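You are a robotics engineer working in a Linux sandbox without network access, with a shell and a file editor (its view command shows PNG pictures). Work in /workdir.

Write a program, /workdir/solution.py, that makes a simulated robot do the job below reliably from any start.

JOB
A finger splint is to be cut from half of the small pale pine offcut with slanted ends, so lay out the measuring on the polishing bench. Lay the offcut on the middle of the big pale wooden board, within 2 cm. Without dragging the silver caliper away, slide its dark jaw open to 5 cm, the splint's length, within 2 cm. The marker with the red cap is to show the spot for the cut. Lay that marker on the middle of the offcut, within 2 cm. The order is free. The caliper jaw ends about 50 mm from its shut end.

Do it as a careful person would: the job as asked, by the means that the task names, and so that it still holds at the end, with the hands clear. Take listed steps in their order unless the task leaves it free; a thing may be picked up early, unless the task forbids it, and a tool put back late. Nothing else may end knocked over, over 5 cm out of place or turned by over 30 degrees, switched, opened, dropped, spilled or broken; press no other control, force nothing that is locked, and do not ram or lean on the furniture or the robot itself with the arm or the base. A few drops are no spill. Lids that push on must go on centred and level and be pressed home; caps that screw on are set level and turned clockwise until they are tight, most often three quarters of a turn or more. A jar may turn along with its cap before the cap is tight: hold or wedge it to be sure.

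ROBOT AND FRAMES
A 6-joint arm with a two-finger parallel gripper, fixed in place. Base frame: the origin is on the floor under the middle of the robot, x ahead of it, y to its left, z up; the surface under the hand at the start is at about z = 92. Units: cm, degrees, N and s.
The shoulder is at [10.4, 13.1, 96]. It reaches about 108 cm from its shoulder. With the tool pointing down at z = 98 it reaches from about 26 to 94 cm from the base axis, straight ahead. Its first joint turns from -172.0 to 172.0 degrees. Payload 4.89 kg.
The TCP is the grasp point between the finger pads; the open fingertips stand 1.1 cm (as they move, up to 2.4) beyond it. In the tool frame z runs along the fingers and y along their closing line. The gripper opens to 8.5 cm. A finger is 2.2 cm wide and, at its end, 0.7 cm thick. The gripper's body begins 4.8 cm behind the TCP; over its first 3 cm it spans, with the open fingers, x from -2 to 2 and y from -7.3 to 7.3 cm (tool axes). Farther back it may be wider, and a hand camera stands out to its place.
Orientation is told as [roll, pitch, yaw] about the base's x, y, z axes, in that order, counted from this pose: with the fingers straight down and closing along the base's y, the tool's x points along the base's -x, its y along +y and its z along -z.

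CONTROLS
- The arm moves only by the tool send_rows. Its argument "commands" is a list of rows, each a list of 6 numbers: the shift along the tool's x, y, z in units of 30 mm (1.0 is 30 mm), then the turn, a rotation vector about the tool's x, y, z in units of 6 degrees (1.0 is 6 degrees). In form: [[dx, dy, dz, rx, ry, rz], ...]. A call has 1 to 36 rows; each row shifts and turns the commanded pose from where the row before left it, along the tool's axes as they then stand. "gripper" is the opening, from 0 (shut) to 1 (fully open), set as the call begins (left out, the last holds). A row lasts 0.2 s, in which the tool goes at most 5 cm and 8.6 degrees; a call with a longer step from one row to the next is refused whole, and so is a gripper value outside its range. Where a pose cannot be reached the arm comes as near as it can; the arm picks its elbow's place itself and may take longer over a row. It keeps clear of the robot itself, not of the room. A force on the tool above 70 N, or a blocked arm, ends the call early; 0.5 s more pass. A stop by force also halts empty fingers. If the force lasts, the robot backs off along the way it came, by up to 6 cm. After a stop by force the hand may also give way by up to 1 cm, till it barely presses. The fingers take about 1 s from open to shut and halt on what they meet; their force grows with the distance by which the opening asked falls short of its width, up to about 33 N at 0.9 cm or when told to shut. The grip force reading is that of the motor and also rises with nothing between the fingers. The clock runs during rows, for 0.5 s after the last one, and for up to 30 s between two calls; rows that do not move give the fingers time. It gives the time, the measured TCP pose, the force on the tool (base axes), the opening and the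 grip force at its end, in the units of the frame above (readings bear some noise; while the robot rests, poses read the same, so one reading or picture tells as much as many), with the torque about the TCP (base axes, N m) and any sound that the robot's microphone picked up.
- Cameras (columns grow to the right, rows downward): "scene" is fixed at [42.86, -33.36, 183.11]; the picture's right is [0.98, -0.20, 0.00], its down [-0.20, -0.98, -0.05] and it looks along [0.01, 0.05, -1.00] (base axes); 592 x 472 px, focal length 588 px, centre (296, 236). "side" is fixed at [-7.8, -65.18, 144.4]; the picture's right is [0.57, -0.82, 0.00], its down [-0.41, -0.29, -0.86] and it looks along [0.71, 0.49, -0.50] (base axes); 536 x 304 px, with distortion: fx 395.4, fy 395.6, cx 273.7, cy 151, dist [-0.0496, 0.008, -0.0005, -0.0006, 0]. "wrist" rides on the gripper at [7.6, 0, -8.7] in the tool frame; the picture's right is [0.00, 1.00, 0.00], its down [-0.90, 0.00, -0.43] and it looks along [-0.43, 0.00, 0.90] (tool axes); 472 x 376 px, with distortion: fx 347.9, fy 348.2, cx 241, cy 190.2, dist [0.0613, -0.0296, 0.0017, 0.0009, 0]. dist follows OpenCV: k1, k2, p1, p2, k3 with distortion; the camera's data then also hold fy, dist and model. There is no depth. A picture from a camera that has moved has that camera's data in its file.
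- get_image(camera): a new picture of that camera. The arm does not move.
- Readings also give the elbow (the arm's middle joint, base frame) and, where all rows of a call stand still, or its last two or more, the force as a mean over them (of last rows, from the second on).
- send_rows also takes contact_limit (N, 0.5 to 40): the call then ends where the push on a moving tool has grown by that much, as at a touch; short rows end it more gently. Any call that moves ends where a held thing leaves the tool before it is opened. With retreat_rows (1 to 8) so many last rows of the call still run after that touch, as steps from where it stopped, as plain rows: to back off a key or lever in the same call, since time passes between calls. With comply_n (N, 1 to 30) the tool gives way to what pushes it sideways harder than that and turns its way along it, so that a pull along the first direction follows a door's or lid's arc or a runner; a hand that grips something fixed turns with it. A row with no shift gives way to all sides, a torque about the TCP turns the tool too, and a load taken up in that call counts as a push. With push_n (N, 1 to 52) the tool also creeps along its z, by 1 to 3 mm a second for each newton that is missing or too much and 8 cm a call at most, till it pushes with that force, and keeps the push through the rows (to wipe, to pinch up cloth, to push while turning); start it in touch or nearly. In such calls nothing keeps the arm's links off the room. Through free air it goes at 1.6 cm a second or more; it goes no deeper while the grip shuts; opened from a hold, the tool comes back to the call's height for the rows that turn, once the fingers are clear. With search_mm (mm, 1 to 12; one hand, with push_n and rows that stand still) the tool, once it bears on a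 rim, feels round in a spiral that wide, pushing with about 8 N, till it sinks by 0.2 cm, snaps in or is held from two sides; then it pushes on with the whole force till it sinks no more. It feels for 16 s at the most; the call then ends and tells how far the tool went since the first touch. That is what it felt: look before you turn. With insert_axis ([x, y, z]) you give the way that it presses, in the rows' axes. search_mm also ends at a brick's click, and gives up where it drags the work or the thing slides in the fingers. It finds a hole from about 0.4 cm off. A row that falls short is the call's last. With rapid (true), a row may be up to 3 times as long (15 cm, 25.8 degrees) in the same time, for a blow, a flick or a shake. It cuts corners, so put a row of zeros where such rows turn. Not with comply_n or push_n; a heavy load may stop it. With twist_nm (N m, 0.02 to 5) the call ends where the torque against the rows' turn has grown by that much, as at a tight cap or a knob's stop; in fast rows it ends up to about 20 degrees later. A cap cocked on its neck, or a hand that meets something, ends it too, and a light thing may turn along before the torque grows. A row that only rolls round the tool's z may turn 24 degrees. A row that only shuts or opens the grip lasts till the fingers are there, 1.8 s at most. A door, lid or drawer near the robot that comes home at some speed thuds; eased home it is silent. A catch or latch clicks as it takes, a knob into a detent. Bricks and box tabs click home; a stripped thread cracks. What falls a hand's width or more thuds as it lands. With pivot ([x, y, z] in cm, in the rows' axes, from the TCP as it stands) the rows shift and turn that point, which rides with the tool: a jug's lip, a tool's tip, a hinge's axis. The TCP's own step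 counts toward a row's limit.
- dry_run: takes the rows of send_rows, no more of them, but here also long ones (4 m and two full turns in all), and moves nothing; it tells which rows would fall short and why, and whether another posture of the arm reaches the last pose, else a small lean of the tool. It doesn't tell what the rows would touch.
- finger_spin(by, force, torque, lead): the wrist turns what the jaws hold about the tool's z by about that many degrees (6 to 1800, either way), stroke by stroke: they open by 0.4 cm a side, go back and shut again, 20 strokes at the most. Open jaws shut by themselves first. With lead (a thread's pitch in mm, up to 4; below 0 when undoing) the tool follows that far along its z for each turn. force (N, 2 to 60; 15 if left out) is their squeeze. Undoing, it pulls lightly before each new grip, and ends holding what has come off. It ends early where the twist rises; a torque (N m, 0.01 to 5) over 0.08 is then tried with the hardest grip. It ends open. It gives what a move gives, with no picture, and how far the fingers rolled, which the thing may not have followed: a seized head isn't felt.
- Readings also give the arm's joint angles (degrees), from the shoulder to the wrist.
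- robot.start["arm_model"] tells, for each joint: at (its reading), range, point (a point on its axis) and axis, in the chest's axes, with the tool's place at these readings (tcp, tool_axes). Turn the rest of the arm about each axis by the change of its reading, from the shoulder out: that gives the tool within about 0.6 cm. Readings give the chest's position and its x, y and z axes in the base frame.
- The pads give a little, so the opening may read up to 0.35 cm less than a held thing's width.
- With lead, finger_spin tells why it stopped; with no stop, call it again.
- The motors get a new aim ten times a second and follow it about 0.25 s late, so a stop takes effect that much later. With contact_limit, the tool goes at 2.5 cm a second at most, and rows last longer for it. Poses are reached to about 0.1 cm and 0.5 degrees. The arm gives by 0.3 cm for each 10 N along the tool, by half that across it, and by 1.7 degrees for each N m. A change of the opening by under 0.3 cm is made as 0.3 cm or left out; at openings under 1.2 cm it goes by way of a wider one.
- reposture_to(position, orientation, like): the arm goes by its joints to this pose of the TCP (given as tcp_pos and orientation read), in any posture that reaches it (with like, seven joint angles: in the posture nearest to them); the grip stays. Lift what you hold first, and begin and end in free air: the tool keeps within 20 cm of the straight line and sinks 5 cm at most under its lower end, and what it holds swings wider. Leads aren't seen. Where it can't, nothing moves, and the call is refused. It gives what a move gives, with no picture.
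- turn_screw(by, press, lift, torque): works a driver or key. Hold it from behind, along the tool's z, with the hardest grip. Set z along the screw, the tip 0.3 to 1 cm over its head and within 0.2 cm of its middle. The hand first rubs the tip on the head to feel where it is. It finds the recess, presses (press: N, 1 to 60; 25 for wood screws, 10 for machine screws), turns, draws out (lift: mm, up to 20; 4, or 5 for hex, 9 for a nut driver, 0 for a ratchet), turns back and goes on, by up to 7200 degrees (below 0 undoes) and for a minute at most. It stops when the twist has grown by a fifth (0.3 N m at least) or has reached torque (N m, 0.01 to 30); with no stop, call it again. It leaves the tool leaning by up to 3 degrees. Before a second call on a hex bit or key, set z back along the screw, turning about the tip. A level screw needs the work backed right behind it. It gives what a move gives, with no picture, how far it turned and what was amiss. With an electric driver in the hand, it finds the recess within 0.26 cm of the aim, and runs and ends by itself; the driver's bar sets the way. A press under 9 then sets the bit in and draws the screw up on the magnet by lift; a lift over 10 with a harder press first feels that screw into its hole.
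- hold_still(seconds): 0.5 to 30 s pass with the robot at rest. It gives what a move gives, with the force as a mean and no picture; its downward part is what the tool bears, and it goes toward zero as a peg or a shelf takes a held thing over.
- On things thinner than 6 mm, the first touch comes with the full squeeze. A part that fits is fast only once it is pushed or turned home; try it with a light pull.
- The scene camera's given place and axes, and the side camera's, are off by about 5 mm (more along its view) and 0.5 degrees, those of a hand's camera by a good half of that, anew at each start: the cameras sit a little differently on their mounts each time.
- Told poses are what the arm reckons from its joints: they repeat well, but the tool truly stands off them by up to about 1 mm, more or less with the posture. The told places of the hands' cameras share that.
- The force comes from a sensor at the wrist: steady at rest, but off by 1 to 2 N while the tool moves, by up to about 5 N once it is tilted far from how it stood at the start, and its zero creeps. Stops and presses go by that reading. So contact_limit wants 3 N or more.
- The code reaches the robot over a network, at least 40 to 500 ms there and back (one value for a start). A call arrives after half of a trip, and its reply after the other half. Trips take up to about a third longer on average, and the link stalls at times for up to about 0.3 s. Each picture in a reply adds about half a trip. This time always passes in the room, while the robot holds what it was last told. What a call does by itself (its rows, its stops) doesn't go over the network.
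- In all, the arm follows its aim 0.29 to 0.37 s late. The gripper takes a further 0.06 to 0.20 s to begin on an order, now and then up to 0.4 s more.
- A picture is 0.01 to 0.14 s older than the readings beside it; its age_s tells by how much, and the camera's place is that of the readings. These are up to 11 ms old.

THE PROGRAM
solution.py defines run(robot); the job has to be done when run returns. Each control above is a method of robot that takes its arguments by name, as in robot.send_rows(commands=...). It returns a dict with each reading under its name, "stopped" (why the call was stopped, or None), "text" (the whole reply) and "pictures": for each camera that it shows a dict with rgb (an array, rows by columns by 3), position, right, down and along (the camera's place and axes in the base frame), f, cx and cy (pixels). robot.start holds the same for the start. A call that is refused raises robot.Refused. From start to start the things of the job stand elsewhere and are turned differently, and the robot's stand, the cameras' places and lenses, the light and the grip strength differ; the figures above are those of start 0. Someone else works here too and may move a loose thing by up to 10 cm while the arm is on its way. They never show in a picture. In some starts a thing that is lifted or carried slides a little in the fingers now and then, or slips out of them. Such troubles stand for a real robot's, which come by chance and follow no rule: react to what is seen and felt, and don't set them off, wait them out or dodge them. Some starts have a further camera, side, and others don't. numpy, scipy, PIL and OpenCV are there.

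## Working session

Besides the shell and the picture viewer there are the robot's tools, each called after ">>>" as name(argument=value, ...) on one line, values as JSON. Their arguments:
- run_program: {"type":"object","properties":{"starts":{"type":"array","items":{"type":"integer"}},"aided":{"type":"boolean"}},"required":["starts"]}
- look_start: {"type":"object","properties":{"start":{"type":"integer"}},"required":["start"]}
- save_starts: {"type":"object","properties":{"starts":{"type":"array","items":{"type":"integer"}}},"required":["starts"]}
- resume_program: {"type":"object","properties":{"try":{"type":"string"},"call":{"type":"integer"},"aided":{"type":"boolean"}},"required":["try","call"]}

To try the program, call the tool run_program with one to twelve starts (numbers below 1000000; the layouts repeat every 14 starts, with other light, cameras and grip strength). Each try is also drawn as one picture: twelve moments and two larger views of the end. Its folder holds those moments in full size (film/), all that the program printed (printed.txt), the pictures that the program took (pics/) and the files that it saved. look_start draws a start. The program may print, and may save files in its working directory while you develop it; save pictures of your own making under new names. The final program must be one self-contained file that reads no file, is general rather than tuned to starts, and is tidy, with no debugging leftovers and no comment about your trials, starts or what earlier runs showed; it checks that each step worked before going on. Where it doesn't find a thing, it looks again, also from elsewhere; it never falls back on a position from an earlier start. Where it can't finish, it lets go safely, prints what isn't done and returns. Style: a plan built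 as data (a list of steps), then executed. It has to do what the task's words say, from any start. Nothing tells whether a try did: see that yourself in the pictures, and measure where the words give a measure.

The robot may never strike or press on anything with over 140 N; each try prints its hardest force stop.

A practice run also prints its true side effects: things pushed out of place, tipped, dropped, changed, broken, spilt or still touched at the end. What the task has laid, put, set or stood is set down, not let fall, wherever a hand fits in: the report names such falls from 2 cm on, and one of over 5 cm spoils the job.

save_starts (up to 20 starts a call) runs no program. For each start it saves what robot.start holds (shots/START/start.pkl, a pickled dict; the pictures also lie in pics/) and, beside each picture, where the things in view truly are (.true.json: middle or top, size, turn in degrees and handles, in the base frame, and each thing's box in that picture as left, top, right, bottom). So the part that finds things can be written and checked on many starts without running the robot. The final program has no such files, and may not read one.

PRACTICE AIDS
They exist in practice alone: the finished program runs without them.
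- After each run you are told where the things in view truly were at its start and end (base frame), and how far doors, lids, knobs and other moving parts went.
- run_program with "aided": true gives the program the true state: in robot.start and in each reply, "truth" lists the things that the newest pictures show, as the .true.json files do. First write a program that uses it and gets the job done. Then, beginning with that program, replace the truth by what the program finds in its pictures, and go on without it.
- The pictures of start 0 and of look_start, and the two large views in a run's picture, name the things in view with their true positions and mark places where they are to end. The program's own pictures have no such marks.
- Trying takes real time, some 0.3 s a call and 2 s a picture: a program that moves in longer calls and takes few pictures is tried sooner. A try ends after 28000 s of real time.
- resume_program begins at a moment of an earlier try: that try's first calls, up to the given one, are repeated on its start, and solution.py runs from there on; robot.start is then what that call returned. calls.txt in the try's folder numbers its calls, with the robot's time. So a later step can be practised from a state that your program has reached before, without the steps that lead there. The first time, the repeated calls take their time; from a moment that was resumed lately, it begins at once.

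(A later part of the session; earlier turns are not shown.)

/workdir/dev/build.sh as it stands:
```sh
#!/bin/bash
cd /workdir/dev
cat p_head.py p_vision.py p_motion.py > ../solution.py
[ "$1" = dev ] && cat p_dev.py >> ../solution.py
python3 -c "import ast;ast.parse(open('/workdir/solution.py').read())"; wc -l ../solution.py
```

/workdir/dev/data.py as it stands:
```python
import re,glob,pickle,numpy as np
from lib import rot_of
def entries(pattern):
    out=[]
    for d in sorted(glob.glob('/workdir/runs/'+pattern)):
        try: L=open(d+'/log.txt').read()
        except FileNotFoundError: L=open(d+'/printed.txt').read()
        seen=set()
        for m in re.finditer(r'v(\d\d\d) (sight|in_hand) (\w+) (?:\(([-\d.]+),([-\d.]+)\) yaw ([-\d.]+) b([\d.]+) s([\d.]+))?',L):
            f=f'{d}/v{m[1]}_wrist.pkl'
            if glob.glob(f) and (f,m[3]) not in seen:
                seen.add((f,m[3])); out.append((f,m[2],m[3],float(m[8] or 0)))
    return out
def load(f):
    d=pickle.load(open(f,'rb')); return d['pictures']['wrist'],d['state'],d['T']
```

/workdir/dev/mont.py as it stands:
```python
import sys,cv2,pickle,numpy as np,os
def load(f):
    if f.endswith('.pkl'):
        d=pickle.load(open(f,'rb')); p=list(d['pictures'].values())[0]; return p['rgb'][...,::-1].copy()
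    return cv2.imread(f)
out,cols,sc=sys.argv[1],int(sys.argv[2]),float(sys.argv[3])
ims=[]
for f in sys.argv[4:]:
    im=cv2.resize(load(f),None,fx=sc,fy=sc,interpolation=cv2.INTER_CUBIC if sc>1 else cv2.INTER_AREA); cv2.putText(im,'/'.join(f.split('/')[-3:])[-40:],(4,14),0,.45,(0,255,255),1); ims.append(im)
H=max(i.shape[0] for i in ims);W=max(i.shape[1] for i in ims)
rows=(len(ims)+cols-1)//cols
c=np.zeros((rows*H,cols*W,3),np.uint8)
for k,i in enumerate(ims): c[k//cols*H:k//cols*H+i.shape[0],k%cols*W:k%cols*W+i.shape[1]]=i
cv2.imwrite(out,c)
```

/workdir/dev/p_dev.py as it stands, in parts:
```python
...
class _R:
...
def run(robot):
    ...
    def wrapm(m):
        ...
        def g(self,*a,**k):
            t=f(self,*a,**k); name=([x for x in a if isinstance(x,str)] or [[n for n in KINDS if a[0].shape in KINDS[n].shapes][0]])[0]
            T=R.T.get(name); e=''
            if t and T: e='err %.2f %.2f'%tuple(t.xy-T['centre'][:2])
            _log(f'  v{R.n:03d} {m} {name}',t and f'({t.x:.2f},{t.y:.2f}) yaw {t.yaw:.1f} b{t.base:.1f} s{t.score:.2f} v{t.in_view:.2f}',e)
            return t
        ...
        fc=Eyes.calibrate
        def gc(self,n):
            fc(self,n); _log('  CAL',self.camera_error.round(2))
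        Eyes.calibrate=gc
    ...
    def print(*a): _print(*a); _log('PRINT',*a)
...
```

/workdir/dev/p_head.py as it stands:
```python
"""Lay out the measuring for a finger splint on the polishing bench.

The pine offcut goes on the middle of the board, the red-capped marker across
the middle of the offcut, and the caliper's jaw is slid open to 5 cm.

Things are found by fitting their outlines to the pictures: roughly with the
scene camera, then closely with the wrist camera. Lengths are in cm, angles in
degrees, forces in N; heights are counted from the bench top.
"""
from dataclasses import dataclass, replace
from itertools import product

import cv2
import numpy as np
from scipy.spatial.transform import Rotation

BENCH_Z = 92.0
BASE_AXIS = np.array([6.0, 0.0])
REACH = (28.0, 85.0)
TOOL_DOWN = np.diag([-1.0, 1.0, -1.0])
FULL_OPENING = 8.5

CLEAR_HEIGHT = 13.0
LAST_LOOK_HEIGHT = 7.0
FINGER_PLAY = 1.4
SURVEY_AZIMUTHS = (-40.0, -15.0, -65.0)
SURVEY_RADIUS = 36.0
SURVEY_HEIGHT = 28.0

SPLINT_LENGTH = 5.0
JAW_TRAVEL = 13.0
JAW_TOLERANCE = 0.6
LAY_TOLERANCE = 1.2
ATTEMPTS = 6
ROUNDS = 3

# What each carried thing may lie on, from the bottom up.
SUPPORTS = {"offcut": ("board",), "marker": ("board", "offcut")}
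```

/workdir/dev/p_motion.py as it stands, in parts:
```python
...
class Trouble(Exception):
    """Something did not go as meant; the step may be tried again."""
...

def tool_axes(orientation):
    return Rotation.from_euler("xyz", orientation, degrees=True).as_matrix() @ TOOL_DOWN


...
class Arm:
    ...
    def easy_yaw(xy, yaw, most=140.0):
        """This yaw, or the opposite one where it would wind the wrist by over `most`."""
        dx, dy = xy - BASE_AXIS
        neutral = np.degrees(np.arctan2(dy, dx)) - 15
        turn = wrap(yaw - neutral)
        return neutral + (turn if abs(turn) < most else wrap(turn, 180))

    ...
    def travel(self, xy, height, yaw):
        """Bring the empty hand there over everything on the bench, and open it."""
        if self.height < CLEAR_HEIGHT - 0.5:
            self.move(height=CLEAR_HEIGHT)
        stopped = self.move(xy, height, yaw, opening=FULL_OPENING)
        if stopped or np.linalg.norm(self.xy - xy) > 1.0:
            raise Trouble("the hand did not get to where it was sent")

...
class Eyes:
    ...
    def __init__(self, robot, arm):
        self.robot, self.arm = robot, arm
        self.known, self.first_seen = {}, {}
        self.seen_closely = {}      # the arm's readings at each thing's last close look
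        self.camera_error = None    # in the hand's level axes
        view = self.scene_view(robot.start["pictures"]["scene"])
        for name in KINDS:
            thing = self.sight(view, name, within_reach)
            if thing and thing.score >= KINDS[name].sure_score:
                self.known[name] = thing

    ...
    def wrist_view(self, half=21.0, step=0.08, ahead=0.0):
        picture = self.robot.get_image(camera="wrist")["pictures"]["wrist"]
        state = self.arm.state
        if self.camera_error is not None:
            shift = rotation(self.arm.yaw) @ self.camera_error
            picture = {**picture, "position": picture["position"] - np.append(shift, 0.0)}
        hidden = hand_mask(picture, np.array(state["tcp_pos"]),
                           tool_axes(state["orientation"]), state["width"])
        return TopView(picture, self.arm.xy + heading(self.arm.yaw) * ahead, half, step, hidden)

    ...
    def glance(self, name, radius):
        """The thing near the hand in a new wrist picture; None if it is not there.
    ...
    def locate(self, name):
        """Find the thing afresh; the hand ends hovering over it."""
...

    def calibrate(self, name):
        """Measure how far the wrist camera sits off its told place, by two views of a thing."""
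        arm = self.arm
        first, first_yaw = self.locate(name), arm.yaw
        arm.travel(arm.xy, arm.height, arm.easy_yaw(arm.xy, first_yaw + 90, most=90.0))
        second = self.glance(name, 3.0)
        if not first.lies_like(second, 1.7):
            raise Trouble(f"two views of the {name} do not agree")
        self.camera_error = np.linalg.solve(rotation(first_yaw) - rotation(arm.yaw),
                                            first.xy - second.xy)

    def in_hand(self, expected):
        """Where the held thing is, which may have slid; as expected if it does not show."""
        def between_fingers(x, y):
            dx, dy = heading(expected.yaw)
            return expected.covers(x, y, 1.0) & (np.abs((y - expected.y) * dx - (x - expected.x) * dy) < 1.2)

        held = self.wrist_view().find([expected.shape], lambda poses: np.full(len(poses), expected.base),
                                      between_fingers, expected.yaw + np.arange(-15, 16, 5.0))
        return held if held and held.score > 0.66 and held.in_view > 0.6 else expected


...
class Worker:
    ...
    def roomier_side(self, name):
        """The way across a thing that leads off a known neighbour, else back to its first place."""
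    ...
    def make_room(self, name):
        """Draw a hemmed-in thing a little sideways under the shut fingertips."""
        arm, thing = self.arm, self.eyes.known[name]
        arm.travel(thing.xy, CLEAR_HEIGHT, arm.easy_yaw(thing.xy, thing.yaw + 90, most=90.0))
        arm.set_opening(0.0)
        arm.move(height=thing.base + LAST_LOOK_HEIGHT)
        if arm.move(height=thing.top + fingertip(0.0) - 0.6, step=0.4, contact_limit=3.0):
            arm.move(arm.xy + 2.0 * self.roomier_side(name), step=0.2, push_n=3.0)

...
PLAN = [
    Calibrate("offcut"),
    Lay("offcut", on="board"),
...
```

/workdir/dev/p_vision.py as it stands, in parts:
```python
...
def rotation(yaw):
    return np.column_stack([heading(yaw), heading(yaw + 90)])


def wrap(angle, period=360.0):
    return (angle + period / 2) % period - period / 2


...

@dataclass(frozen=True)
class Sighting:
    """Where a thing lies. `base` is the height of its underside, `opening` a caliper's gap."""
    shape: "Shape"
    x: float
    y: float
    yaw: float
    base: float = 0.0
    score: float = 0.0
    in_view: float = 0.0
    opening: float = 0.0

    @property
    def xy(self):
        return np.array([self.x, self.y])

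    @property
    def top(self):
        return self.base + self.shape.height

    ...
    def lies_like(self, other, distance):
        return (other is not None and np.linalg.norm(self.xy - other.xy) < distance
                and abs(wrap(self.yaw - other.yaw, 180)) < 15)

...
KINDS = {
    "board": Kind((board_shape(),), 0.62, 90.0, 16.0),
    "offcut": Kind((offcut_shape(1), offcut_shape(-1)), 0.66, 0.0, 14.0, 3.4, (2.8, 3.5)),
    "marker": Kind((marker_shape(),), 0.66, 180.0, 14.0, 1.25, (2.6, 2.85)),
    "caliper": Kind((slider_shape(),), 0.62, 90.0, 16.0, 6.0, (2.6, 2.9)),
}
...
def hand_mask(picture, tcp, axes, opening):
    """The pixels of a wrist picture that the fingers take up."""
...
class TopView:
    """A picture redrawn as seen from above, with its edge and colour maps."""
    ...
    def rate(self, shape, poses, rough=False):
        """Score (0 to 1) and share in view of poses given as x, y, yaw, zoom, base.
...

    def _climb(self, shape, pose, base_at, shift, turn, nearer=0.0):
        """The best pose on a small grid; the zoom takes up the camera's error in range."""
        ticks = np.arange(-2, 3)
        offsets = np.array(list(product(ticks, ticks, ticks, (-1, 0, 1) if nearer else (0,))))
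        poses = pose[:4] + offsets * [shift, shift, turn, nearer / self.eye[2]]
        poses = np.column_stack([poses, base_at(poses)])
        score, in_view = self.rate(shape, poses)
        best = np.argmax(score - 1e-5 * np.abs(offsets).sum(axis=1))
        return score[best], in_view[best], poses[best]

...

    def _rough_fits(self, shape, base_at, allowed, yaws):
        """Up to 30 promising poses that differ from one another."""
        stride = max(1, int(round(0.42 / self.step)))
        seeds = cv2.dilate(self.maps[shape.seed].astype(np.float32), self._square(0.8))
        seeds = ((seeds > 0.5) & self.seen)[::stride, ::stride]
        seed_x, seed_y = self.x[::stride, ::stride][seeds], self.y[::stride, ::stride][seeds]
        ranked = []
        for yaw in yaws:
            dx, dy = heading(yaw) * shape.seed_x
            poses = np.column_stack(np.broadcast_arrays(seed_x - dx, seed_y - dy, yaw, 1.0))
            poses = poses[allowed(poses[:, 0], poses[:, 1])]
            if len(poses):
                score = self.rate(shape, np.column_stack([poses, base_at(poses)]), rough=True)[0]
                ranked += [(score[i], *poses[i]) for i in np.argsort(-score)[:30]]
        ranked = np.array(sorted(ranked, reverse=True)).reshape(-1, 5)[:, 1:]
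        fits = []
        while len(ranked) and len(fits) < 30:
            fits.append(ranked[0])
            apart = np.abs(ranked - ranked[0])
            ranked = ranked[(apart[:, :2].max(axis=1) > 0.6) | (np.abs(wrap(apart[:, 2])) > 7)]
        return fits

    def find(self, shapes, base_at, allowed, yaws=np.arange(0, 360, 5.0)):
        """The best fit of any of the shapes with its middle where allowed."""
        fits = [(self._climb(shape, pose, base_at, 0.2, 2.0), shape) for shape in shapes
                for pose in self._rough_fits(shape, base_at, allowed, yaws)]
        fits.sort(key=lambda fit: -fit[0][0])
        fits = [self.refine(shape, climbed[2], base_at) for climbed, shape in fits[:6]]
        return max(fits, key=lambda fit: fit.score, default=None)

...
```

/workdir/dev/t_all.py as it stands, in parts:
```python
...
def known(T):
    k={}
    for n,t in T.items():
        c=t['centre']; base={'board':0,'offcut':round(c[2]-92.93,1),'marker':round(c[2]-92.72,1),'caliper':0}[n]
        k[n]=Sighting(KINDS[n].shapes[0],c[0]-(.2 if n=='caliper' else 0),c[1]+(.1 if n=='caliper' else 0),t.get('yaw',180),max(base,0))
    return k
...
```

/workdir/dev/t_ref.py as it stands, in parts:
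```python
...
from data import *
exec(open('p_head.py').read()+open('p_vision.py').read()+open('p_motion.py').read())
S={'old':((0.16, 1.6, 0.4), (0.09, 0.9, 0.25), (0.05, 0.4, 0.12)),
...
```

>>> run_program(starts=[19,28], aided=true)

```text
start 19: the program ran to its end; ended at 145 s after 68 calls; force stops 0; side effects: none; picture: runs/020_start19/film.png
truly, at the start (base frame, cm): split pine offcut middle [49.0, -15.8, 92.9], turned -90.0 degrees; bare maple board middle [55.0, -27.0, 92.9], turned 180.0 degrees; caliper jaw middle [57.7, -47.1, 93.0], slid to -0.0 (shut 0.0, open 13.0); marker middle [48.3, -38.5, 92.8], turned 177.0 degrees; felt bob middle [46.9, -59.0, 93.1], turned -94.0 degrees; slide caliper middle [51.0, -48.7, 92.2], turned 180.0 degrees; hex nut middle [47.7, -62.8, 92.4], turned 59.0 degrees
truly, at the end (base frame, cm): split pine offcut middle [48.2, -16.1, 92.9], turned -85.0 degrees; bare maple board middle [55.0, -27.0, 92.9], turned 180.0 degrees; caliper jaw middle [52.6, -47.1, 93.0], slid to 5.04 (shut 0.0, open 13.0); marker middle [48.3, -38.4, 92.8], turned 177.0 degrees; slide caliper middle [51.0, -48.7, 92.2], turned -180.0 degrees; sanding drum middle [59.6, -55.5, 92.7], turned 2.0 degrees; felt bob middle [46.9, -59.0, 93.1], turned -94.0 degrees; hex nut middle [47.7, -62.8, 92.4], turned 59.0 degrees; marker middle [66.6, -36.8, 92.8], turned -168.0 degrees; grinding point middle [70.9, -49.5, 92.4], turned 161.0 degrees; polishing compound bar middle [70.2, -53.9, 93.3], turned -179.0 degrees; rag middle [62.7, -63.1, 93.3], its own corners [[69.6, -67.3, 93.4], [62.6, -67.2, 92.1], [59.8, -69.7, 92.1], [53.6, -57.9, 92.1]], 47% lying open; sanding drum middle [74.1, -46.4, 92.7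], turned 152.0 degrees; grinding point middle [75.6, -51.7, 92.4], turned 113.0 degrees; ball bearing middle [46.2, -71.5, 92.5], turned 7.0 degrees; polishing compound bar middle [67.0, -15.0, 95.9], turned 175.0 degrees
truly, parts that move: caliper jaw slides from 0 (shut) to 130 (open) mm: -0 at the start, -0 to 50.4 on the way, 50.4 at the end
marker 1 [-0.1 -1.9  0. ] 177.2 0.84 [-0.4, 0.9, 3.4] 3.69
marker 1 [-0.1 -2.   0. ] 176.5 0.85 [0.4, 0.9, 3.1] 3.67
marker -1 [0.1 2.  0. ] 177.0 0.88 [-0.3, -1.6, 2.9] 3.68
marker -1 [0.1 2.  0. ] 177.0 0.88 [-0.5, -1.1, 2.6] 3.67
offcut 1 [ 1.2 -0.1  0. ] -85.9 0.86 [-1.8, -0.7, 3.7] 4.3
offcut -1 [-2.  -0.2  0. ] -85.0 0.87 [2.3, 0.2, 3.3] 4.31

start 28: the program ran to its end; ended at 144 s after 68 calls; force stops 0; side effects: none; picture: runs/020_start28/film.png
truly, at the start (base frame, cm): split pine offcut middle [49.0, -20.8, 92.9], turned -90.0 degrees; bare maple board middle [55.0, -32.0, 92.9], turned 180.0 degrees; caliper jaw middle [57.7, -52.1, 93.0], slid to -0.0 (shut 0.0, open 13.0); marker middle [49.2, -44.7, 92.8], turned 177.0 degrees; rotary tool cord middle [60.2, 14.4, 118.5]; sanding drum middle [46.8, 1.0, 92.7], turned 148.0 degrees; rotary tool switch middle [57.2, 14.0, 97.6], slid to 0.0 (shut 0.0, open 1.4); wood block middle [51.0, -6.0, 92.6], turned 180.0 degrees; felt bob middle [48.8, -12.8, 93.1], turned 75.0 degrees; rotary tool middle [56.3, 14.0, 94.6], turned 180.0 degrees; sanding drum middle [61.0, -1.2, 92.7], turned -94.0 degrees; pin punch middle [63.0, -3.9, 92.4], turned -153.0 degrees; grinding point middle [67.9, 0.2, 92.4], turned 144.0 degrees; hex nut middle [65.4, -8.5, 92.4], turned 106.0 degrees; felt polishing bob middle [69.7, 14.0, 94.6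], turned to -0.0 degrees (shut 0.0, open 360.0); polishing compound bar middle [67.0, -20.0, 95.9], turned 175.0 degrees
truly, at the end (base frame, cm): split pine offcut middle [48.2, -21.0, 92.9], turned -86.0 degrees; bare maple board middle [55.0, -32.0, 92.9], turned 180.0 degrees; caliper jaw middle [52.5, -52.1, 93.0], slid to 5.22 (shut 0.0, open 13.0); marker middle [49.2, -44.7, 92.8], turned 177.0 degrees; slide caliper middle [51.1, -53.7, 92.2], turned 180.0 degrees; sanding drum middle [59.6, -60.5, 92.7], turned 2.0 degrees; felt bob middle [46.9, -64.0, 93.1], turned -94.0 degrees; hex nut middle [47.6, -67.9, 92.4], turned 59.0 degrees; marker middle [66.6, -41.8, 92.8], turned -168.0 degrees; grinding point middle [70.9, -54.5, 92.4], turned 161.0 degrees; polishing compound bar middle [70.2, -59.0, 93.3], turned -179.0 degrees; rag middle [62.7, -68.2, 93.3], its own corners [[69.5, -72.4, 93.4], [62.6, -72.2, 92.1], [59.7, -74.7, 92.1], [53.6, -63.0, 92.1]], 47% lying open; sanding drum middle [74.0, -51.5, 92.7], turned 152.0 degrees; grinding point middle [75.6, -56.7, 92.4], turned 113.0 degrees; ball bearing middle [46.1, -76.5, 92.5], turned 7.0 degrees; polishing compound bar middle [84.0, -57.0, 119.9], turned -100.0 degrees
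truly, parts that move: caliper jaw slides from 0 (shut) to 130 (open) mm: -0 at the start, -0 to 52.2 on the way, 52.2 at the end; rotary tool switch slides from 0 (shut) to 14 (open) mm: 0 at the start, 0 to 0 on the way, 0 at the end; felt polishing bob turns from 0 (shut) to 360 (open) degrees: -0 at the start, -0 to -0 on the way, -0 at the end
marker 1 [-0.1 -2.   0. ] 177.3 0.88 [0.4, 1.5, 2.1] 3.62
marker 1 [-0.1 -2.   0. ] 176.8 0.89 [0.0, 1.4, 2.2] 3.6
marker -1 [0.1 2.1 0. ] 177.1 0.89 [-0.2, -0.7, 2.5] 3.62
marker -1 [0.1 1.9 0. ] 177.0 0.9 [-0.8, -0.7, 2.7] 3.61
offcut 1 [ 1.2 -0.1  0. ] -85.7 0.86 [-1.3, 0.3, 0.7] 4.27
offcut -1 [-2.  -0.1  0. ] -85.9 0.79 [1.2, 0.3, 2.9] 4.26
```

```bash
cd /workdir/dev; python3 - <<'E'
m=open('p_motion.py').read()
m=m.replace('''        arm, thing = self.arm, self.eyes.known[name]
        arm.travel(thing.xy, CLEAR_HEIGHT, arm''','''        arm, thing, away = self.arm, self.eyes.known[name], self.roomier_side(name)
        arm.travel(thing.xy + 0.5 * away, CLEAR_HEIGHT, arm''').replace("2.0 * self.roomier_side(name)","2.0 * away")
open('p_motion.py','w').write(m)
E
./build.sh dev; cd ../runs; grep -E "sight.* s0.6[0-9]" 018_start{17,19,27,28}/log.txt | grep -v v000 | cut -c1-130; cd ../dev; python3 mont.py /tmp/m.png 3 1 $(grep -H -E "sight (board|offcut).* s0.6[0-7]" ../runs/018_start{17,27,28}/log.txt | sed -E 's#log.txt: +(v[0-9]+).*#\1_wrist.pkl#')
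```

```text
923 ../solution.py
018_start17/log.txt:  v012 sight offcut (50.09,-36.93) yaw -90.0 b1.8 s0.69 v1.00 err -0.01 -0.03
018_start17/log.txt:  v015 sight caliper (52.27,-56.97) yaw 178.8 b0.0 s0.69 v0.88 err -0.43 0.13
018_start17/log.txt:  v017 sight caliper (49.15,-57.32) yaw -177.8 b0.0 s0.69 v0.91 err -0.25 -0.02
018_start17/log.txt:  v019 sight caliper (48.85,-57.39) yaw -177.1 b0.0 s0.68 v0.91 err -0.25 0.01
018_start17/log.txt:  v021 sight caliper (48.68,-57.60) yaw -175.9 b0.0 s0.69 v0.91 err -0.22 0.00
018_start17/log.txt:  v025 sight caliper (48.13,-57.89) yaw -173.6 b0.0 s0.69 v0.89 err -0.27 0.01
018_start17/log.txt:  v028 sight offcut (50.11,-36.84) yaw -90.0 b1.8 s0.66 v1.00 err 0.01 0.06
018_start19/log.txt:  v018 sight offcut (54.71,-26.89) yaw -91.2 b1.8 s0.69 v1.00 err -0.19 0.01
018_start27/log.txt:  v007 sight board (54.22,-32.25) yaw 0.2 b0.0 s0.67 v1.00 err -0.78 -0.25
018_start27/log.txt:  v010 sight marker (54.02,-46.16) yaw 178.5 b0.0 s0.63 v0.43 err -0.68 -0.06
018_start27/log.txt:  v019 sight caliper (57.07,-51.93) yaw 178.5 b0.0 s0.66 v0.88 err -0.63 0.17
018_start28/log.txt:  v003 sight board (54.73,-32.47) yaw -180.0 b0.0 s0.68 v1.00 err -0.27 -0.47
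018_start28/log.txt:  v007 sight board (54.58,-32.31) yaw -180.0 b0.0 s0.66 v1.00 err -0.42 -0.31
018_start28/log.txt:  v012 sight offcut (54.92,-32.40) yaw -89.5 b1.8 s0.67 v1.00 err 0.12 0.10
018_start28/log.txt:  v015 sight caliper (57.38,-51.92) yaw 178.8 b0.0 s0.61 v0.89 err -0.32 0.18
018_start28/log.txt:  v017 sight board (54.54,-32.38) yaw 179.9 b0.0 s0.63 v1.00 err -0.46 -0.38
018_start28/log.txt:  v018 sight offcut (54.91,-32.40) yaw -88.6 b1.8 s0.67 v1.00 err 0.11 0.10
```

View /tmp/m.png

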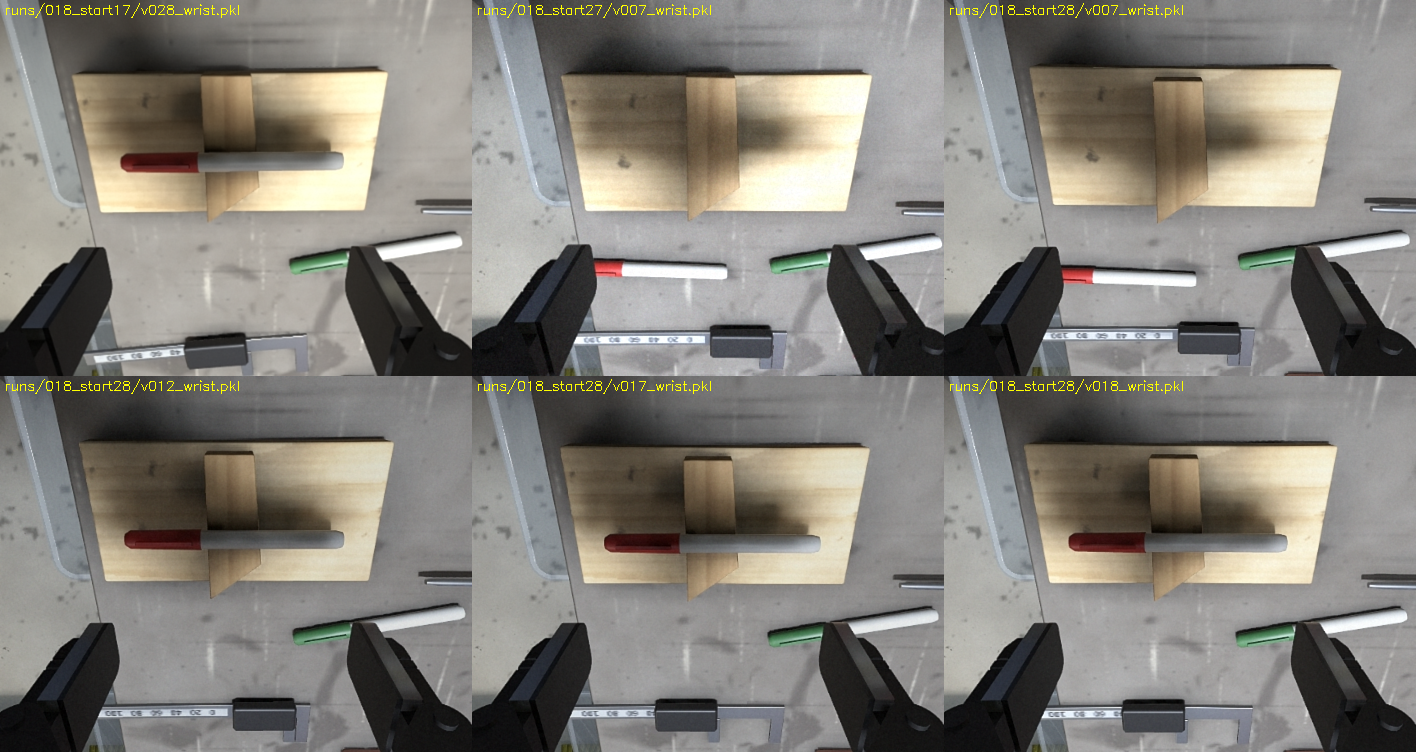

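>>> run_program(starts=[17,18,4], aided=true)

```text
start 17: the program ran to its end; ended at 124 s after 74 calls; force stops 0; side effects: none; picture: runs/021_start17/film.png
truly, at the start (base frame, cm): split pine offcut middle [44.0, -25.8, 92.9], turned -90.0 degrees; bare maple board middle [50.0, -37.0, 92.9], turned 180.0 degrees; caliper jaw middle [52.7, -57.1, 93.0], slid to -0.0 (shut 0.0, open 13.0); marker middle [45.5, -48.4, 92.8], turned 177.0 degrees; polishing compound bar middle [62.0, -25.0, 95.9], turned 175.0 degrees; felt bob middle [43.8, -17.8, 93.1], turned 75.0 degrees; polishing compound bar middle [62.0, -25.0, 93.3], turned -175.0 degrees; wood block middle [46.0, -11.0, 92.6], turned 180.0 degrees; marker middle [65.1, -20.5, 92.8], turned -167.0 degrees; hex nut middle [60.4, -13.5, 92.4], turned 106.0 degrees; hand file middle [60.5, -17.8, 93.0], turned -168.0 degrees; sanding drum middle [56.0, -6.2, 92.7], turned -94.0 degrees; felt bob middle [70.2, -22.7, 93.1], turned -79.0 degrees; pin punch middle [58.0, -8.9, 92.4], turned -153.0 degrees; grinding point middle [71.7, -31.7, 92.4], turned 142.0 degrees; marker middle [61.6, -46.8, 92.8], turned -168.0 degrees
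truly, at the end (base frame, cm): split pine offcut middle [50.1, -36.8, 94.7], turned -92.0 degrees; bare maple board middle [50.0, -37.0, 92.9], turned 180.0 degrees; caliper jaw middle [47.7, -57.1, 93.0], slid to 4.96 (shut 0.0, open 13.0); marker middle [50.0, -36.8, 96.4], turned 178.0 degrees; slide caliper middle [46.0, -58.7, 92.2], turned 180.0 degrees; sanding drum middle [54.6, -65.5, 92.7], turned 2.0 degrees; felt bob middle [41.9, -69.0, 93.1], turned -94.0 degrees; marker middle [61.6, -46.8, 92.8], turned -168.0 degrees; hex nut middle [42.6, -72.9, 92.4], turned 59.0 degrees; grinding point middle [65.9, -59.5, 92.4], turned 161.0 degrees; polishing compound bar middle [65.2, -64.0, 93.3], turned -179.0 degrees; rag middle [57.7, -73.2, 93.3], its own corners [[64.5, -77.4, 93.4], [57.6, -77.2, 92.1], [54.7, -79.7, 92.1], [48.6, -67.9, 92.1]], 47% lying open; sanding drum middle [69.0, -56.5, 92.7], turned 152.0 degrees; grinding point middle [70.6, -61.7, 92.4], turned 113.0 degrees; ball bearing middle [41.1, -81.5, 92.5], turned 7.0 degrees; polishing compound bar middle [79.0, -62.0, 119.9], turned -100.0 degrees
truly, parts that move: caliper jaw slides from 0 (shut) to 130 (open) mm: -0 at the start, -0 to 49.9 on the way, 49.6 at the end
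To lay the offcut on the middle of the board: the offcut is no longer where it was.
The measuring is laid out.

start 18: the program ran to its end; ended at 123 s after 74 calls; force stops 0; side effects: none; picture: runs/021_start18/film.png
truly, at the start (base frame, cm): split pine offcut middle [49.0, -25.8, 92.9], turned -90.0 degrees; bare maple board middle [55.0, -37.0, 92.9], turned 180.0 degrees; caliper jaw middle [57.7, -57.1, 93.0], slid to -0.0 (shut 0.0, open 13.0); marker middle [50.3, -51.3, 92.8], turned 177.0 degrees; felt bob middle [48.8, -17.8, 93.1], turned 75.0 degrees; slide caliper middle [51.0, -58.7, 92.2], turned 180.0 degrees; polishing compound bar middle [67.0, -25.0, 95.9], turned 175.0 degrees; marker middle [66.6, -46.8, 92.8], turned -168.0 degrees; polishing compound bar middle [67.0, -25.0, 93.3], turned -175.0 degrees; wood block middle [51.0, -11.0, 92.6], turned 180.0 degrees; marker middle [70.1, -20.5, 92.8], turned -167.0 degrees; hex nut middle [65.4, -13.5, 92.4], turned 106.0 degrees; felt bob middle [46.9, -69.0, 93.1], turned -94.0 degrees; sanding drum middle [46.8, -4.0, 92.7], turned 148.0 degrees; sanding drum middle [59.6, -65.5, 92.7], turned 2.0 degrees; grinding point middle [76.7, -31.7, 92.4], turned 142.0 degrees
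truly, at the end (base frame, cm): split pine offcut middle [55.0, -36.9, 94.7], turned -91.0 degrees; bare maple board middle [55.0, -37.0, 92.9], turned 180.0 degrees; caliper jaw middle [52.8, -57.1, 93.0], slid to 4.89 (shut 0.0, open 13.0); marker middle [54.9, -36.9, 96.4], turned 178.0 degrees; slide caliper middle [51.0, -58.7, 92.2], turned 180.0 degrees; sanding drum middle [59.6, -65.5, 92.7], turned 2.0 degrees; felt bob middle [46.9, -69.0, 93.1], turned -94.0 degrees; marker middle [66.6, -46.8, 92.8], turned -168.0 degrees; hex nut middle [47.6, -72.9, 92.4], turned 59.0 degrees; grinding point middle [70.9, -59.5, 92.4], turned 161.0 degrees; polishing compound bar middle [70.2, -64.0, 93.3], turned -179.0 degrees; rag middle [62.7, -73.2, 93.3], its own corners [[69.5, -77.4, 93.4], [62.6, -77.2, 92.1], [59.7, -79.7, 92.1], [53.6, -68.0, 92.1]], 47% lying open; sanding drum middle [74.0, -56.5, 92.7], turned 152.0 degrees; grinding point middle [75.6, -61.7, 92.4], turned 113.0 degrees; ball bearing middle [46.1, -81.5, 92.5], turned 7.0 degrees; polishing compound bar middle [84.0, -62.0, 119.9], turned -100.0 degrees
truly, parts that move: caliper jaw slides from 0 (shut) to 130 (open) mm: -0 at the start, -0 to 49 on the way, 48.9 at the end
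To lay the marker on the middle of the offcut: the marker is no longer where it was.
The measuring is laid out.

start 4: the program ran to its end; ended at 129 s after 64 calls; force stops 0; side effects: none; picture: runs/021_start4/film.png
truly, at the start (base frame, cm): split pine offcut middle [49.0, -25.8, 92.9], turned -90.0 degrees; bare maple board middle [55.0, -37.0, 92.9], turned 180.0 degrees; caliper jaw middle [57.7, -57.1, 93.0], slid to -0.0 (shut 0.0, open 13.0); marker middle [50.3, -51.3, 92.8], turned 177.0 degrees; felt bob middle [48.8, -17.8, 93.1], turned 75.0 degrees; wood block middle [51.0, -11.0, 92.6], turned 180.0 degrees; polishing compound bar middle [67.0, -25.0, 95.9], turned 175.0 degrees; polishing compound bar middle [67.0, -25.0, 93.3], turned -175.0 degrees; sanding drum middle [46.8, -4.0, 92.7], turned 148.0 degrees; sanding drum middle [61.0, -6.2, 92.7], turned -94.0 degrees; hex nut middle [65.4, -13.5, 92.4], turned 106.0 degrees; pin punch middle [63.0, -8.9, 92.4], turned -153.0 degrees; marker middle [70.1, -20.5, 92.8], turned -167.0 degrees; rotary tool cord middle [60.2, 9.4, 118.5]; hand file middle [65.5, -17.8, 93.0], turned -168.0 degrees; grinding point middle [67.9, -4.8, 92.4], turned 144.0 degrees
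truly, at the end (base frame, cm): split pine offcut middle [55.0, -36.9, 94.7], turned -91.0 degrees; bare maple board middle [55.0, -37.0, 92.9], turned 180.0 degrees; caliper jaw middle [52.5, -57.1, 93.0], slid to 5.14 (shut 0.0, open 13.0); marker middle [54.9, -36.9, 96.4], turned 179.0 degrees; slide caliper middle [51.0, -58.7, 92.2], turned -180.0 degrees; sanding drum middle [59.6, -65.5, 92.7], turned 2.0 degrees; felt bob middle [46.9, -69.0, 93.1], turned -94.0 degrees; hex nut middle [47.6, -72.9, 92.4], turned 59.0 degrees; marker middle [66.6, -46.8, 92.8], turned -168.0 degrees; grinding point middle [70.9, -59.5, 92.4], turned 161.0 degrees; polishing compound bar middle [70.2, -64.0, 93.3], turned -179.0 degrees; rag middle [62.7, -73.2, 93.3], its own corners [[69.5, -77.4, 93.4], [62.6, -77.2, 92.1], [59.7, -79.7, 92.1], [53.6, -68.0, 92.1]], 47% lying open; sanding drum middle [74.0, -56.5, 92.7], turned 152.0 degrees; grinding point middle [75.6, -61.7, 92.4], turned 113.0 degrees; ball bearing middle [46.1, -81.5, 92.5], turned 7.0 degrees; polishing compound bar middle [84.0, -62.0, 119.9], turned -100.0 degrees
truly, parts that move: caliper jaw slides from 0 (shut) to 130 (open) mm: -0 at the start, -0 to 51.4 on the way, 51.4 at the end
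The measuring is laid out.
```

```bash
cd /workdir/dev; cat > t_brute.py <<'E'
import sys,copy
from data import *
exec(open('p_head.py').read()+open('p_vision.py').read()+open('p_motion.py').read())
for f,name,base in [('018_start28/v003','board',0),('018_start28/v017','board',0),('018_start27/v007','board',0),('018_start28/v012','offcut',1.8),('018_start17/v028','offcut',1.8)]:
    p,st,T=load(f'../runs/{f}_wrist.pkl'); tcp=np.array(st['tcp_pos'])
    v=TopView(p,tcp[:2],21,.08,hand_mask(p,tcp,tool_axes(st['orientation']),st['width']))
    s=v.find(KINDS[name].shapes,lambda P:np.full(len(P),base),lambda x,y:np.hypot(x-tcp[0],y-tcp[1])<8)
    c=T[name]['centre']
    P=np.array([(c[0]+a,c[1]+b,T[name]['yaw']+w,z,base) for a in np.arange(-.8,.81,.08) for b in np.arange(-.8,.81,.08) for w in np.arange(-1.5,1.6,.5) for z in np.arange(.94,1.061,.01)])
    sc=v.rate(s.shape,P)[0]; b=P[sc.argmax()]; r=[]
    for g in s.shape.groups:
        sh=copy.copy(s.shape); sh.groups=[g]; r.append(f'{g[0][:2]}:{v.rate(sh,b[None])[0][0]:.2f}')
    print(f,'find %.2f'%s.score,(s.xy-c[:2]).round(2),'brute %.2f'%sc.max(),(b[:2]-c[:2]).round(2),b[2:4].round(3),*r)
E
python3 t_brute.py
```

```text
018_start28/v003 find 0.86 [-0.23 -0.31] brute 0.80 [-0.16 -0.24] [180.     0.95] ed:0.63 ed:0.80 ed:0.74 ed:0.54 wo:1.00 ba:1.00 ba:1.00
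018_start28/v017 find 0.82 [-0.26 -0.3 ] brute 0.76 [-0.24 -0.32] [180.     0.95] ed:0.70 ed:0.81 ed:0.75 ed:0.47 wo:0.82 ba:0.92 ba:1.00
018_start27/v007 find 0.85 [-0.18 -0.05] brute 0.83 [-0.24 -0.08] [180.     0.97] ed:0.52 ed:0.73 ed:0.79 ed:0.83 wo:1.00 ba:1.00 ba:1.00
018_start28/v012 find 0.75 [-0.2 -0.3] brute 0.74 [-0.16 -0.24] [-90.5    0.94] ed:0.55 wa:0.73 ed:0.50 wa:0.94 ed:0.47 wa:0.78 ed:0.89 wa:1.00 wo:1.00
018_start17/v028 find 0.66 [-0.39 -0.1 ] brute 0.72 [-0.4  -0.32] [-90.5    0.96] ed:0.54 wa:0.71 ed:0.42 wa:0.99 ed:0.42 wa:0.82 ed:0.93 wa:1.00 wo:1.00
```

```bash
cd /workdir/dev; cat > t_zoom.py <<'E'
import sys,copy,collections
from data import *
exec(open('p_head.py').read()+open('p_vision.py').read()+open('p_motion.py').read())
def one(e):
    f,how,name,_=e
    p,st,T=load(f); tcp=np.array(st['tcp_pos'])
    if name not in T or how!='sight' or tcp[2]>110: return None
    c=T[name]['centre']
    if c[2]>93.2 or np.linalg.norm(tcp[:2]-c[:2])>2.5: return None
    v=TopView(p,tcp[:2],21,.08,hand_mask(p,tcp,tool_axes(st['orientation']),st['width']))
    P=np.array([(c[0]+a,c[1]+b,T[name].get('yaw',180)+w,z,0) for a in np.arange(-.8,.81,.08) for b in np.arange(-.8,.81,.08) for w in (-.6,0,.6) for z in np.arange(.91,1.071,.01)])
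    sc=v.rate(KINDS[name].shapes[0],P)[0]
    return f.split('/')[-2],name[0]+('l' if tcp[2]<102 else ''),P[sc.argmax(),3],p['f']
if __name__=='__main__':
    from multiprocessing import Pool
    cv2.setNumThreads(1)
    es=[e for p in ('014_*','018_*') for e in entries(p) if e[2] in('board','offcut') and int(e[0].split('/v')[-1][:3])<8]
    R=collections.defaultdict(list)
    for r in Pool(2).map(one,es):
        if r: R[r[0]].append(r[1:])
    for k,v in R.items(): print(k,round(v[0][2]),*[f'{a}{b:.2f}' for a,b,_ in v])
E
OMP_NUM_THREADS=1 python3 t_zoom.py
```

```text
014_start10 348 b1.00 o0.99 ol0.98 b1.01
014_start12 348 b0.99 o0.96 ol0.96 b0.99
014_start13 348 b1.02 o1.00 o1.01 b1.02
014_start14 348 b0.99 o0.97 ol0.98 b0.99
014_start15 348 b1.00 o0.97 ol1.00 b0.99
014_start16 348 b0.99 o0.97 o0.96 b0.98
014_start4 348 b0.97 o0.94 ol0.93 b0.97
014_start5 348 b1.01 o0.99 ol0.99 b1.00 o0.99 ol0.98
014_start6 348 b1.00 o0.97 ol0.98 b1.00 o0.98 o1.01
014_start7 348 b1.00 o0.98 o0.97 b1.00
014_start8 348 b0.97 o0.94 ol0.93 b0.96
014_start9 348 b1.00 o0.98 ol0.97 b1.00
018_start17 348 o0.95 o0.97 b0.98 o0.97 ol0.97 b0.98
018_start18 348 o0.95 o0.98 b0.98 o0.95 ol0.94 b0.98
018_start19 348 o0.94 o0.98 b0.98 o0.95 ol0.99 b0.98
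018_start20 348 o0.97 o0.98 b0.99 o0.97 b0.99
018_start21 348 o0.98 o0.99 b1.00 o0.97 ol0.98 b0.99 o0.98
018_start22 348 o0.97 o1.00 b1.00 o0.98 ol1.00
018_start23 348 o1.00 o1.02 b1.02 o1.00 ol1.04 b1.02
018_start24 348 o0.99 o1.02 b1.02 o0.99 b1.02
018_start25 348 o0.96 o0.98 b0.98 o0.99 ol0.97 b0.99 o0.96
018_start26 348 o0.95 o0.97 b0.98 o0.95 ol0.96 b0.98
018_start27 348 o0.95 o0.97 b0.97 o0.94 ol0.92 b0.97
018_start28 348 o0.92 o0.93 b0.95 o0.91 ol0.92 b0.95
```

```bash
cd /workdir/dev; python3 - <<'E'
v=open('p_vision.py').read()
v=v.replace('''    """Where a thing lies. `base` is the height of its underside, `opening` a caliper's gap."""''','''    """Where a thing lies.

    `base` is the height of its underside, `nearer` how much nearer than that
    it seems by its size, and `opening` a caliper's gap.
    """''')
v=v.replace('''    in_view: float = 0.0
''','''    in_view: float = 0.0
    nearer: float = 0.0
''')
a=v.index('    def _climb('); b=v.index('    def _rough_fits(')
v=v[:a]+'''    def _climb(self, shape, pose, base_at, shift, turn, nearer=0.0, rough=False):
        """The best pose on a small grid; the zoom takes up the camera's error in range."""
        ticks = np.arange(-2, 3)
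        offsets = np.array(list(product(ticks, ticks, ticks, (-1, 0, 1) if nearer else (0,))))
        poses = pose[:4] + offsets * [shift, shift, turn, nearer / self.eye[2]]
        poses = np.column_stack([poses, base_at(poses)])
        score, in_view = self.rate(shape, poses, rough)
        best = np.argmax(score - 1e-5 * np.abs(offsets).sum(axis=1))
        return score[best], in_view[best], poses[best]

    def refine(self, shape, pose, base_at):
        pose = self._climb(shape, pose, base_at, 0.3, 1.2, 0.7, rough=True)[2]
        for grid in self.FINE_GRIDS:
            score, in_view, pose = self._climb(shape, pose, base_at, *grid)
        x, y, yaw, zoom, base = pose
        nearer = (self.eye[2] - base - shape.height) * (1 - 1 / zoom)
        return Sighting(shape, x, y, wrap(yaw), base, score, in_view, nearer)

'''+v[b:]
open('p_vision.py','w').write(v)
m=open('p_motion.py').read()
m=m.replace('''        self.camera_error = None    # in the hand's level axes
''','''        self.camera_error = np.zeros(3)     # along and across the hand's heading, and up
        self.calibrated = False
''').replace("        self.seen_closely = {}      # the","        self.seen_closely = {}              # the")
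m=m.replace('''        if self.camera_error is not None:
            shift = rotation(self.arm.yaw) @ self.camera_error
            picture = {**picture, "position": picture["position"] - np.append(shift, 0.0)}
''','''        error = np.append(rotation(self.arm.yaw) @ self.camera_error[:2], self.camera_error[2])
        picture = {**picture, "position": picture["position"] - error}
''')
a=m.index('    def calibrate('); b=m.index('    def in_hand(')
m=m[:a]+'''    def calibrate(self, large, small):
        """Measure how far the wrist camera sits off its told place.

        The size at which a large thing shows tells the height; two views of a
        small one, a quarter turn apart, tell the rest.
        """
        arm = self.arm
        self.camera_error[2] += self.locate(large).nearer
        first, first_yaw = self.locate(small), arm.yaw
        arm.travel(arm.xy, arm.height, arm.easy_yaw(arm.xy, first_yaw + 90, most=90.0))
        second = self.glance(small, 3.0)
        if not first.lies_like(second, 2.0):
            raise Trouble(f"two views of the {small} do not agree")
        self.camera_error[:2] = np.linalg.solve(rotation(first_yaw) - rotation(arm.yaw),
                                                first.xy - second.xy)
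        self.calibrated = True

'''+m[b:]
a=m.index('@dataclass(frozen=True)\nclass Calibrate'); b=m.index('@dataclass(frozen=True)\nclass Lay')
m=m[:a]+'''@dataclass(frozen=True)
class Calibrate:
    """Find the wrist camera's mounting error by looking at two of the things."""
    large: str
    small: str

    def __str__(self):
        return "check the wrist camera's mounting"

    def is_done(self, worker):
        return worker.eyes.calibrated

    def attempt(self, worker):
        worker.eyes.calibrate(self.large, self.small)


'''+m[b:]
m=m.replace('Calibrate("offcut")','Calibrate(large="board", small="offcut")')
open('p_motion.py','w').write(m)
d=open('p_dev.py').read()
d=d.replace("""def gc(self,n):
            fc(self,n)""","""def gc(self,*n):
            fc(self,*n)""").replace("v{t.in_view:.2f}'","v{t.in_view:.2f} n{t.nearer:.2f}'")
open('p_dev.py','w').write(d)
E
cat > t_ref.py <<'E'
import sys,time,collections
from data import *
exec(open('p_head.py').read()+open('p_vision.py').read()+open('p_motion.py').read())
def one(e):
    f,how,name,_=e
    p,st,T=load(f); tcp=np.array(st['tcp_pos'])
    if tcp[2]>117 or how!='sight' or name not in T: return []
    c=T[name]['centre']; base=max(0,{'board':0,'offcut':round(c[2]-92.93,1),'marker':round(c[2]-92.72,1),'caliper':0}[name])
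    if np.linalg.norm(tcp[:2]-c[:2])>3: return []
    out=[]; rng=np.random.default_rng(0)
    for j in range(5 if name=='board' else 1):
        v=TopView(p,tcp[:2]+rng.uniform(-.3,.3,2),21,.08,hand_mask(p,tcp,tool_axes(st['orientation']),st['width']))
        s=v.find(KINDS[name].shapes,lambda P:np.full(len(P),base),lambda x,y:np.hypot(x-tcp[0],y-tcp[1])<5)
        out.append((name,f.split('/')[-2],s.score,s.nearer))
    return out
if __name__=='__main__':
    from multiprocessing import Pool
    cv2.setNumThreads(1)
    es=[e for p in sys.argv[1:] for e in entries(p)]
    R=collections.defaultdict(list)
    for o in Pool(2).imap(one,es,4):
        for r in o: R[r[:2]].append(r[2:])
    for k in sorted(R):
        a=np.array(R[k]); print(k,len(a),np.percentile(a[:,0],[0,10,50]).round(2),np.percentile(a[:,1],[0,50,100]).round(2))
E
OMP_NUM_THREADS=1 python3 t_ref.py '018_start2[378]' '016_start4' '018_start17'; ./build.sh dev
```

```text
('board', '016_start4') 15 [0.79 0.79 0.85] [-0.87 -0.77 -0.77]
('board', '018_start17') 15 [0.8  0.81 0.84] [-0.57 -0.57 -0.47]
('board', '018_start23') 15 [0.79 0.81 0.84] [0.27 0.45 0.54]
('board', '018_start27') 15 [0.79 0.79 0.85] [-0.77 -0.77 -0.67]
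('board', '018_start28') 15 [0.63 0.74 0.85] [-1.27 -1.17  0.  ]
('caliper', '016_start4') 6 [0.68 0.7  0.81] [-2.04 -0.77 -0.57]
('caliper', '018_start17') 13 [0.66 0.67 0.78] [-1.81 -0.67 -0.38]
('caliper', '018_start23') 4 [0.71 0.74 0.83] [-0.27  0.14  0.55]
('caliper', '018_start27') 4 [0.68 0.73 0.84] [-1.17 -0.72 -0.65]
('caliper', '018_start28') 4 [0.67 0.72 0.83] [-1.49 -1.33 -1.17]
('marker', '016_start4') 4 [0.78 0.78 0.83] [-1.28 -1.14 -0.97]
('marker', '018_start17') 4 [0.79 0.8  0.86] [-0.67 -0.52 -0.37]
('marker', '018_start23') 4 [0.82 0.82 0.85] [0.24 0.46 0.63]
('marker', '018_start27') 5 [0.79 0.8  0.89] [-1.56 -1.18 -0.56]
('marker', '018_start28') 4 [0.8  0.81 0.85] [-1.55 -1.28 -1.17]
('offcut', '016_start4') 7 [0.66 0.72 0.84] [-1.26 -0.84  0.5 ]
('offcut', '018_start17') 7 [0.73 0.74 0.83] [-1.06 -0.98 -0.66]
('offcut', '018_start23') 7 [0.73 0.73 0.84] [-0.09  0.17  0.45]
('offcut', '018_start27') 8 [0.72 0.72 0.8 ] [-1.36 -1.16 -0.36]
('offcut', '018_start28') 7 [0.76 0.77 0.83] [-1.79 -1.35 -1.26]
938 ../solution.py
```

```bash
cd /workdir/dev; python3 - <<'E'
v=open('p_vision.py').read()
v=v.replace('''        pose = self._climb(shape, pose, base_at, 0.3, 1.2, 0.7, rough=True)[2]
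''','''        for shift in (0.3, 0.17):
            pose = self._climb(shape, pose, base_at, shift, 1.2, 0.9, rough=True)[2]
''')
open('p_vision.py','w').write(v)
E
OMP_NUM_THREADS=1 python3 t_ref.py '018_start2[378]' '016_start4' '018_start17' '014_start8'| grep -E "board|offcut"; ./build.sh dev
```

```text
('board', '014_start8') 25 [0.78 0.79 0.8 ] [-0.87 -0.77 -0.77]
('board', '016_start4') 15 [0.79 0.79 0.85] [-0.87 -0.77 -0.77]
('board', '018_start17') 15 [0.81 0.81 0.84] [-0.57 -0.57 -0.47]
('board', '018_start23') 15 [0.78 0.8  0.84] [0.37 0.45 0.54]
('board', '018_start27') 15 [0.79 0.79 0.85] [-0.77 -0.77 -0.67]
('board', '018_start28') 15 [0.8  0.81 0.86] [-1.27 -1.27 -1.17]
('offcut', '014_start8') 37 [0.65 0.7  0.72] [-1.55 -1.2  -0.09]
('offcut', '016_start4') 7 [0.66 0.72 0.84] [-1.26 -0.86 -0.09]
('offcut', '018_start17') 7 [0.72 0.73 0.83] [-1.07 -0.96 -0.45]
('offcut', '018_start23') 7 [0.73 0.73 0.83] [-0.09  0.08  0.45]
('offcut', '018_start27') 8 [0.71 0.72 0.81] [-1.36 -1.17 -0.76]
('offcut', '018_start28') 7 [0.66 0.73 0.83] [-1.68 -1.35 -0.52]
939 ../solution.py
```

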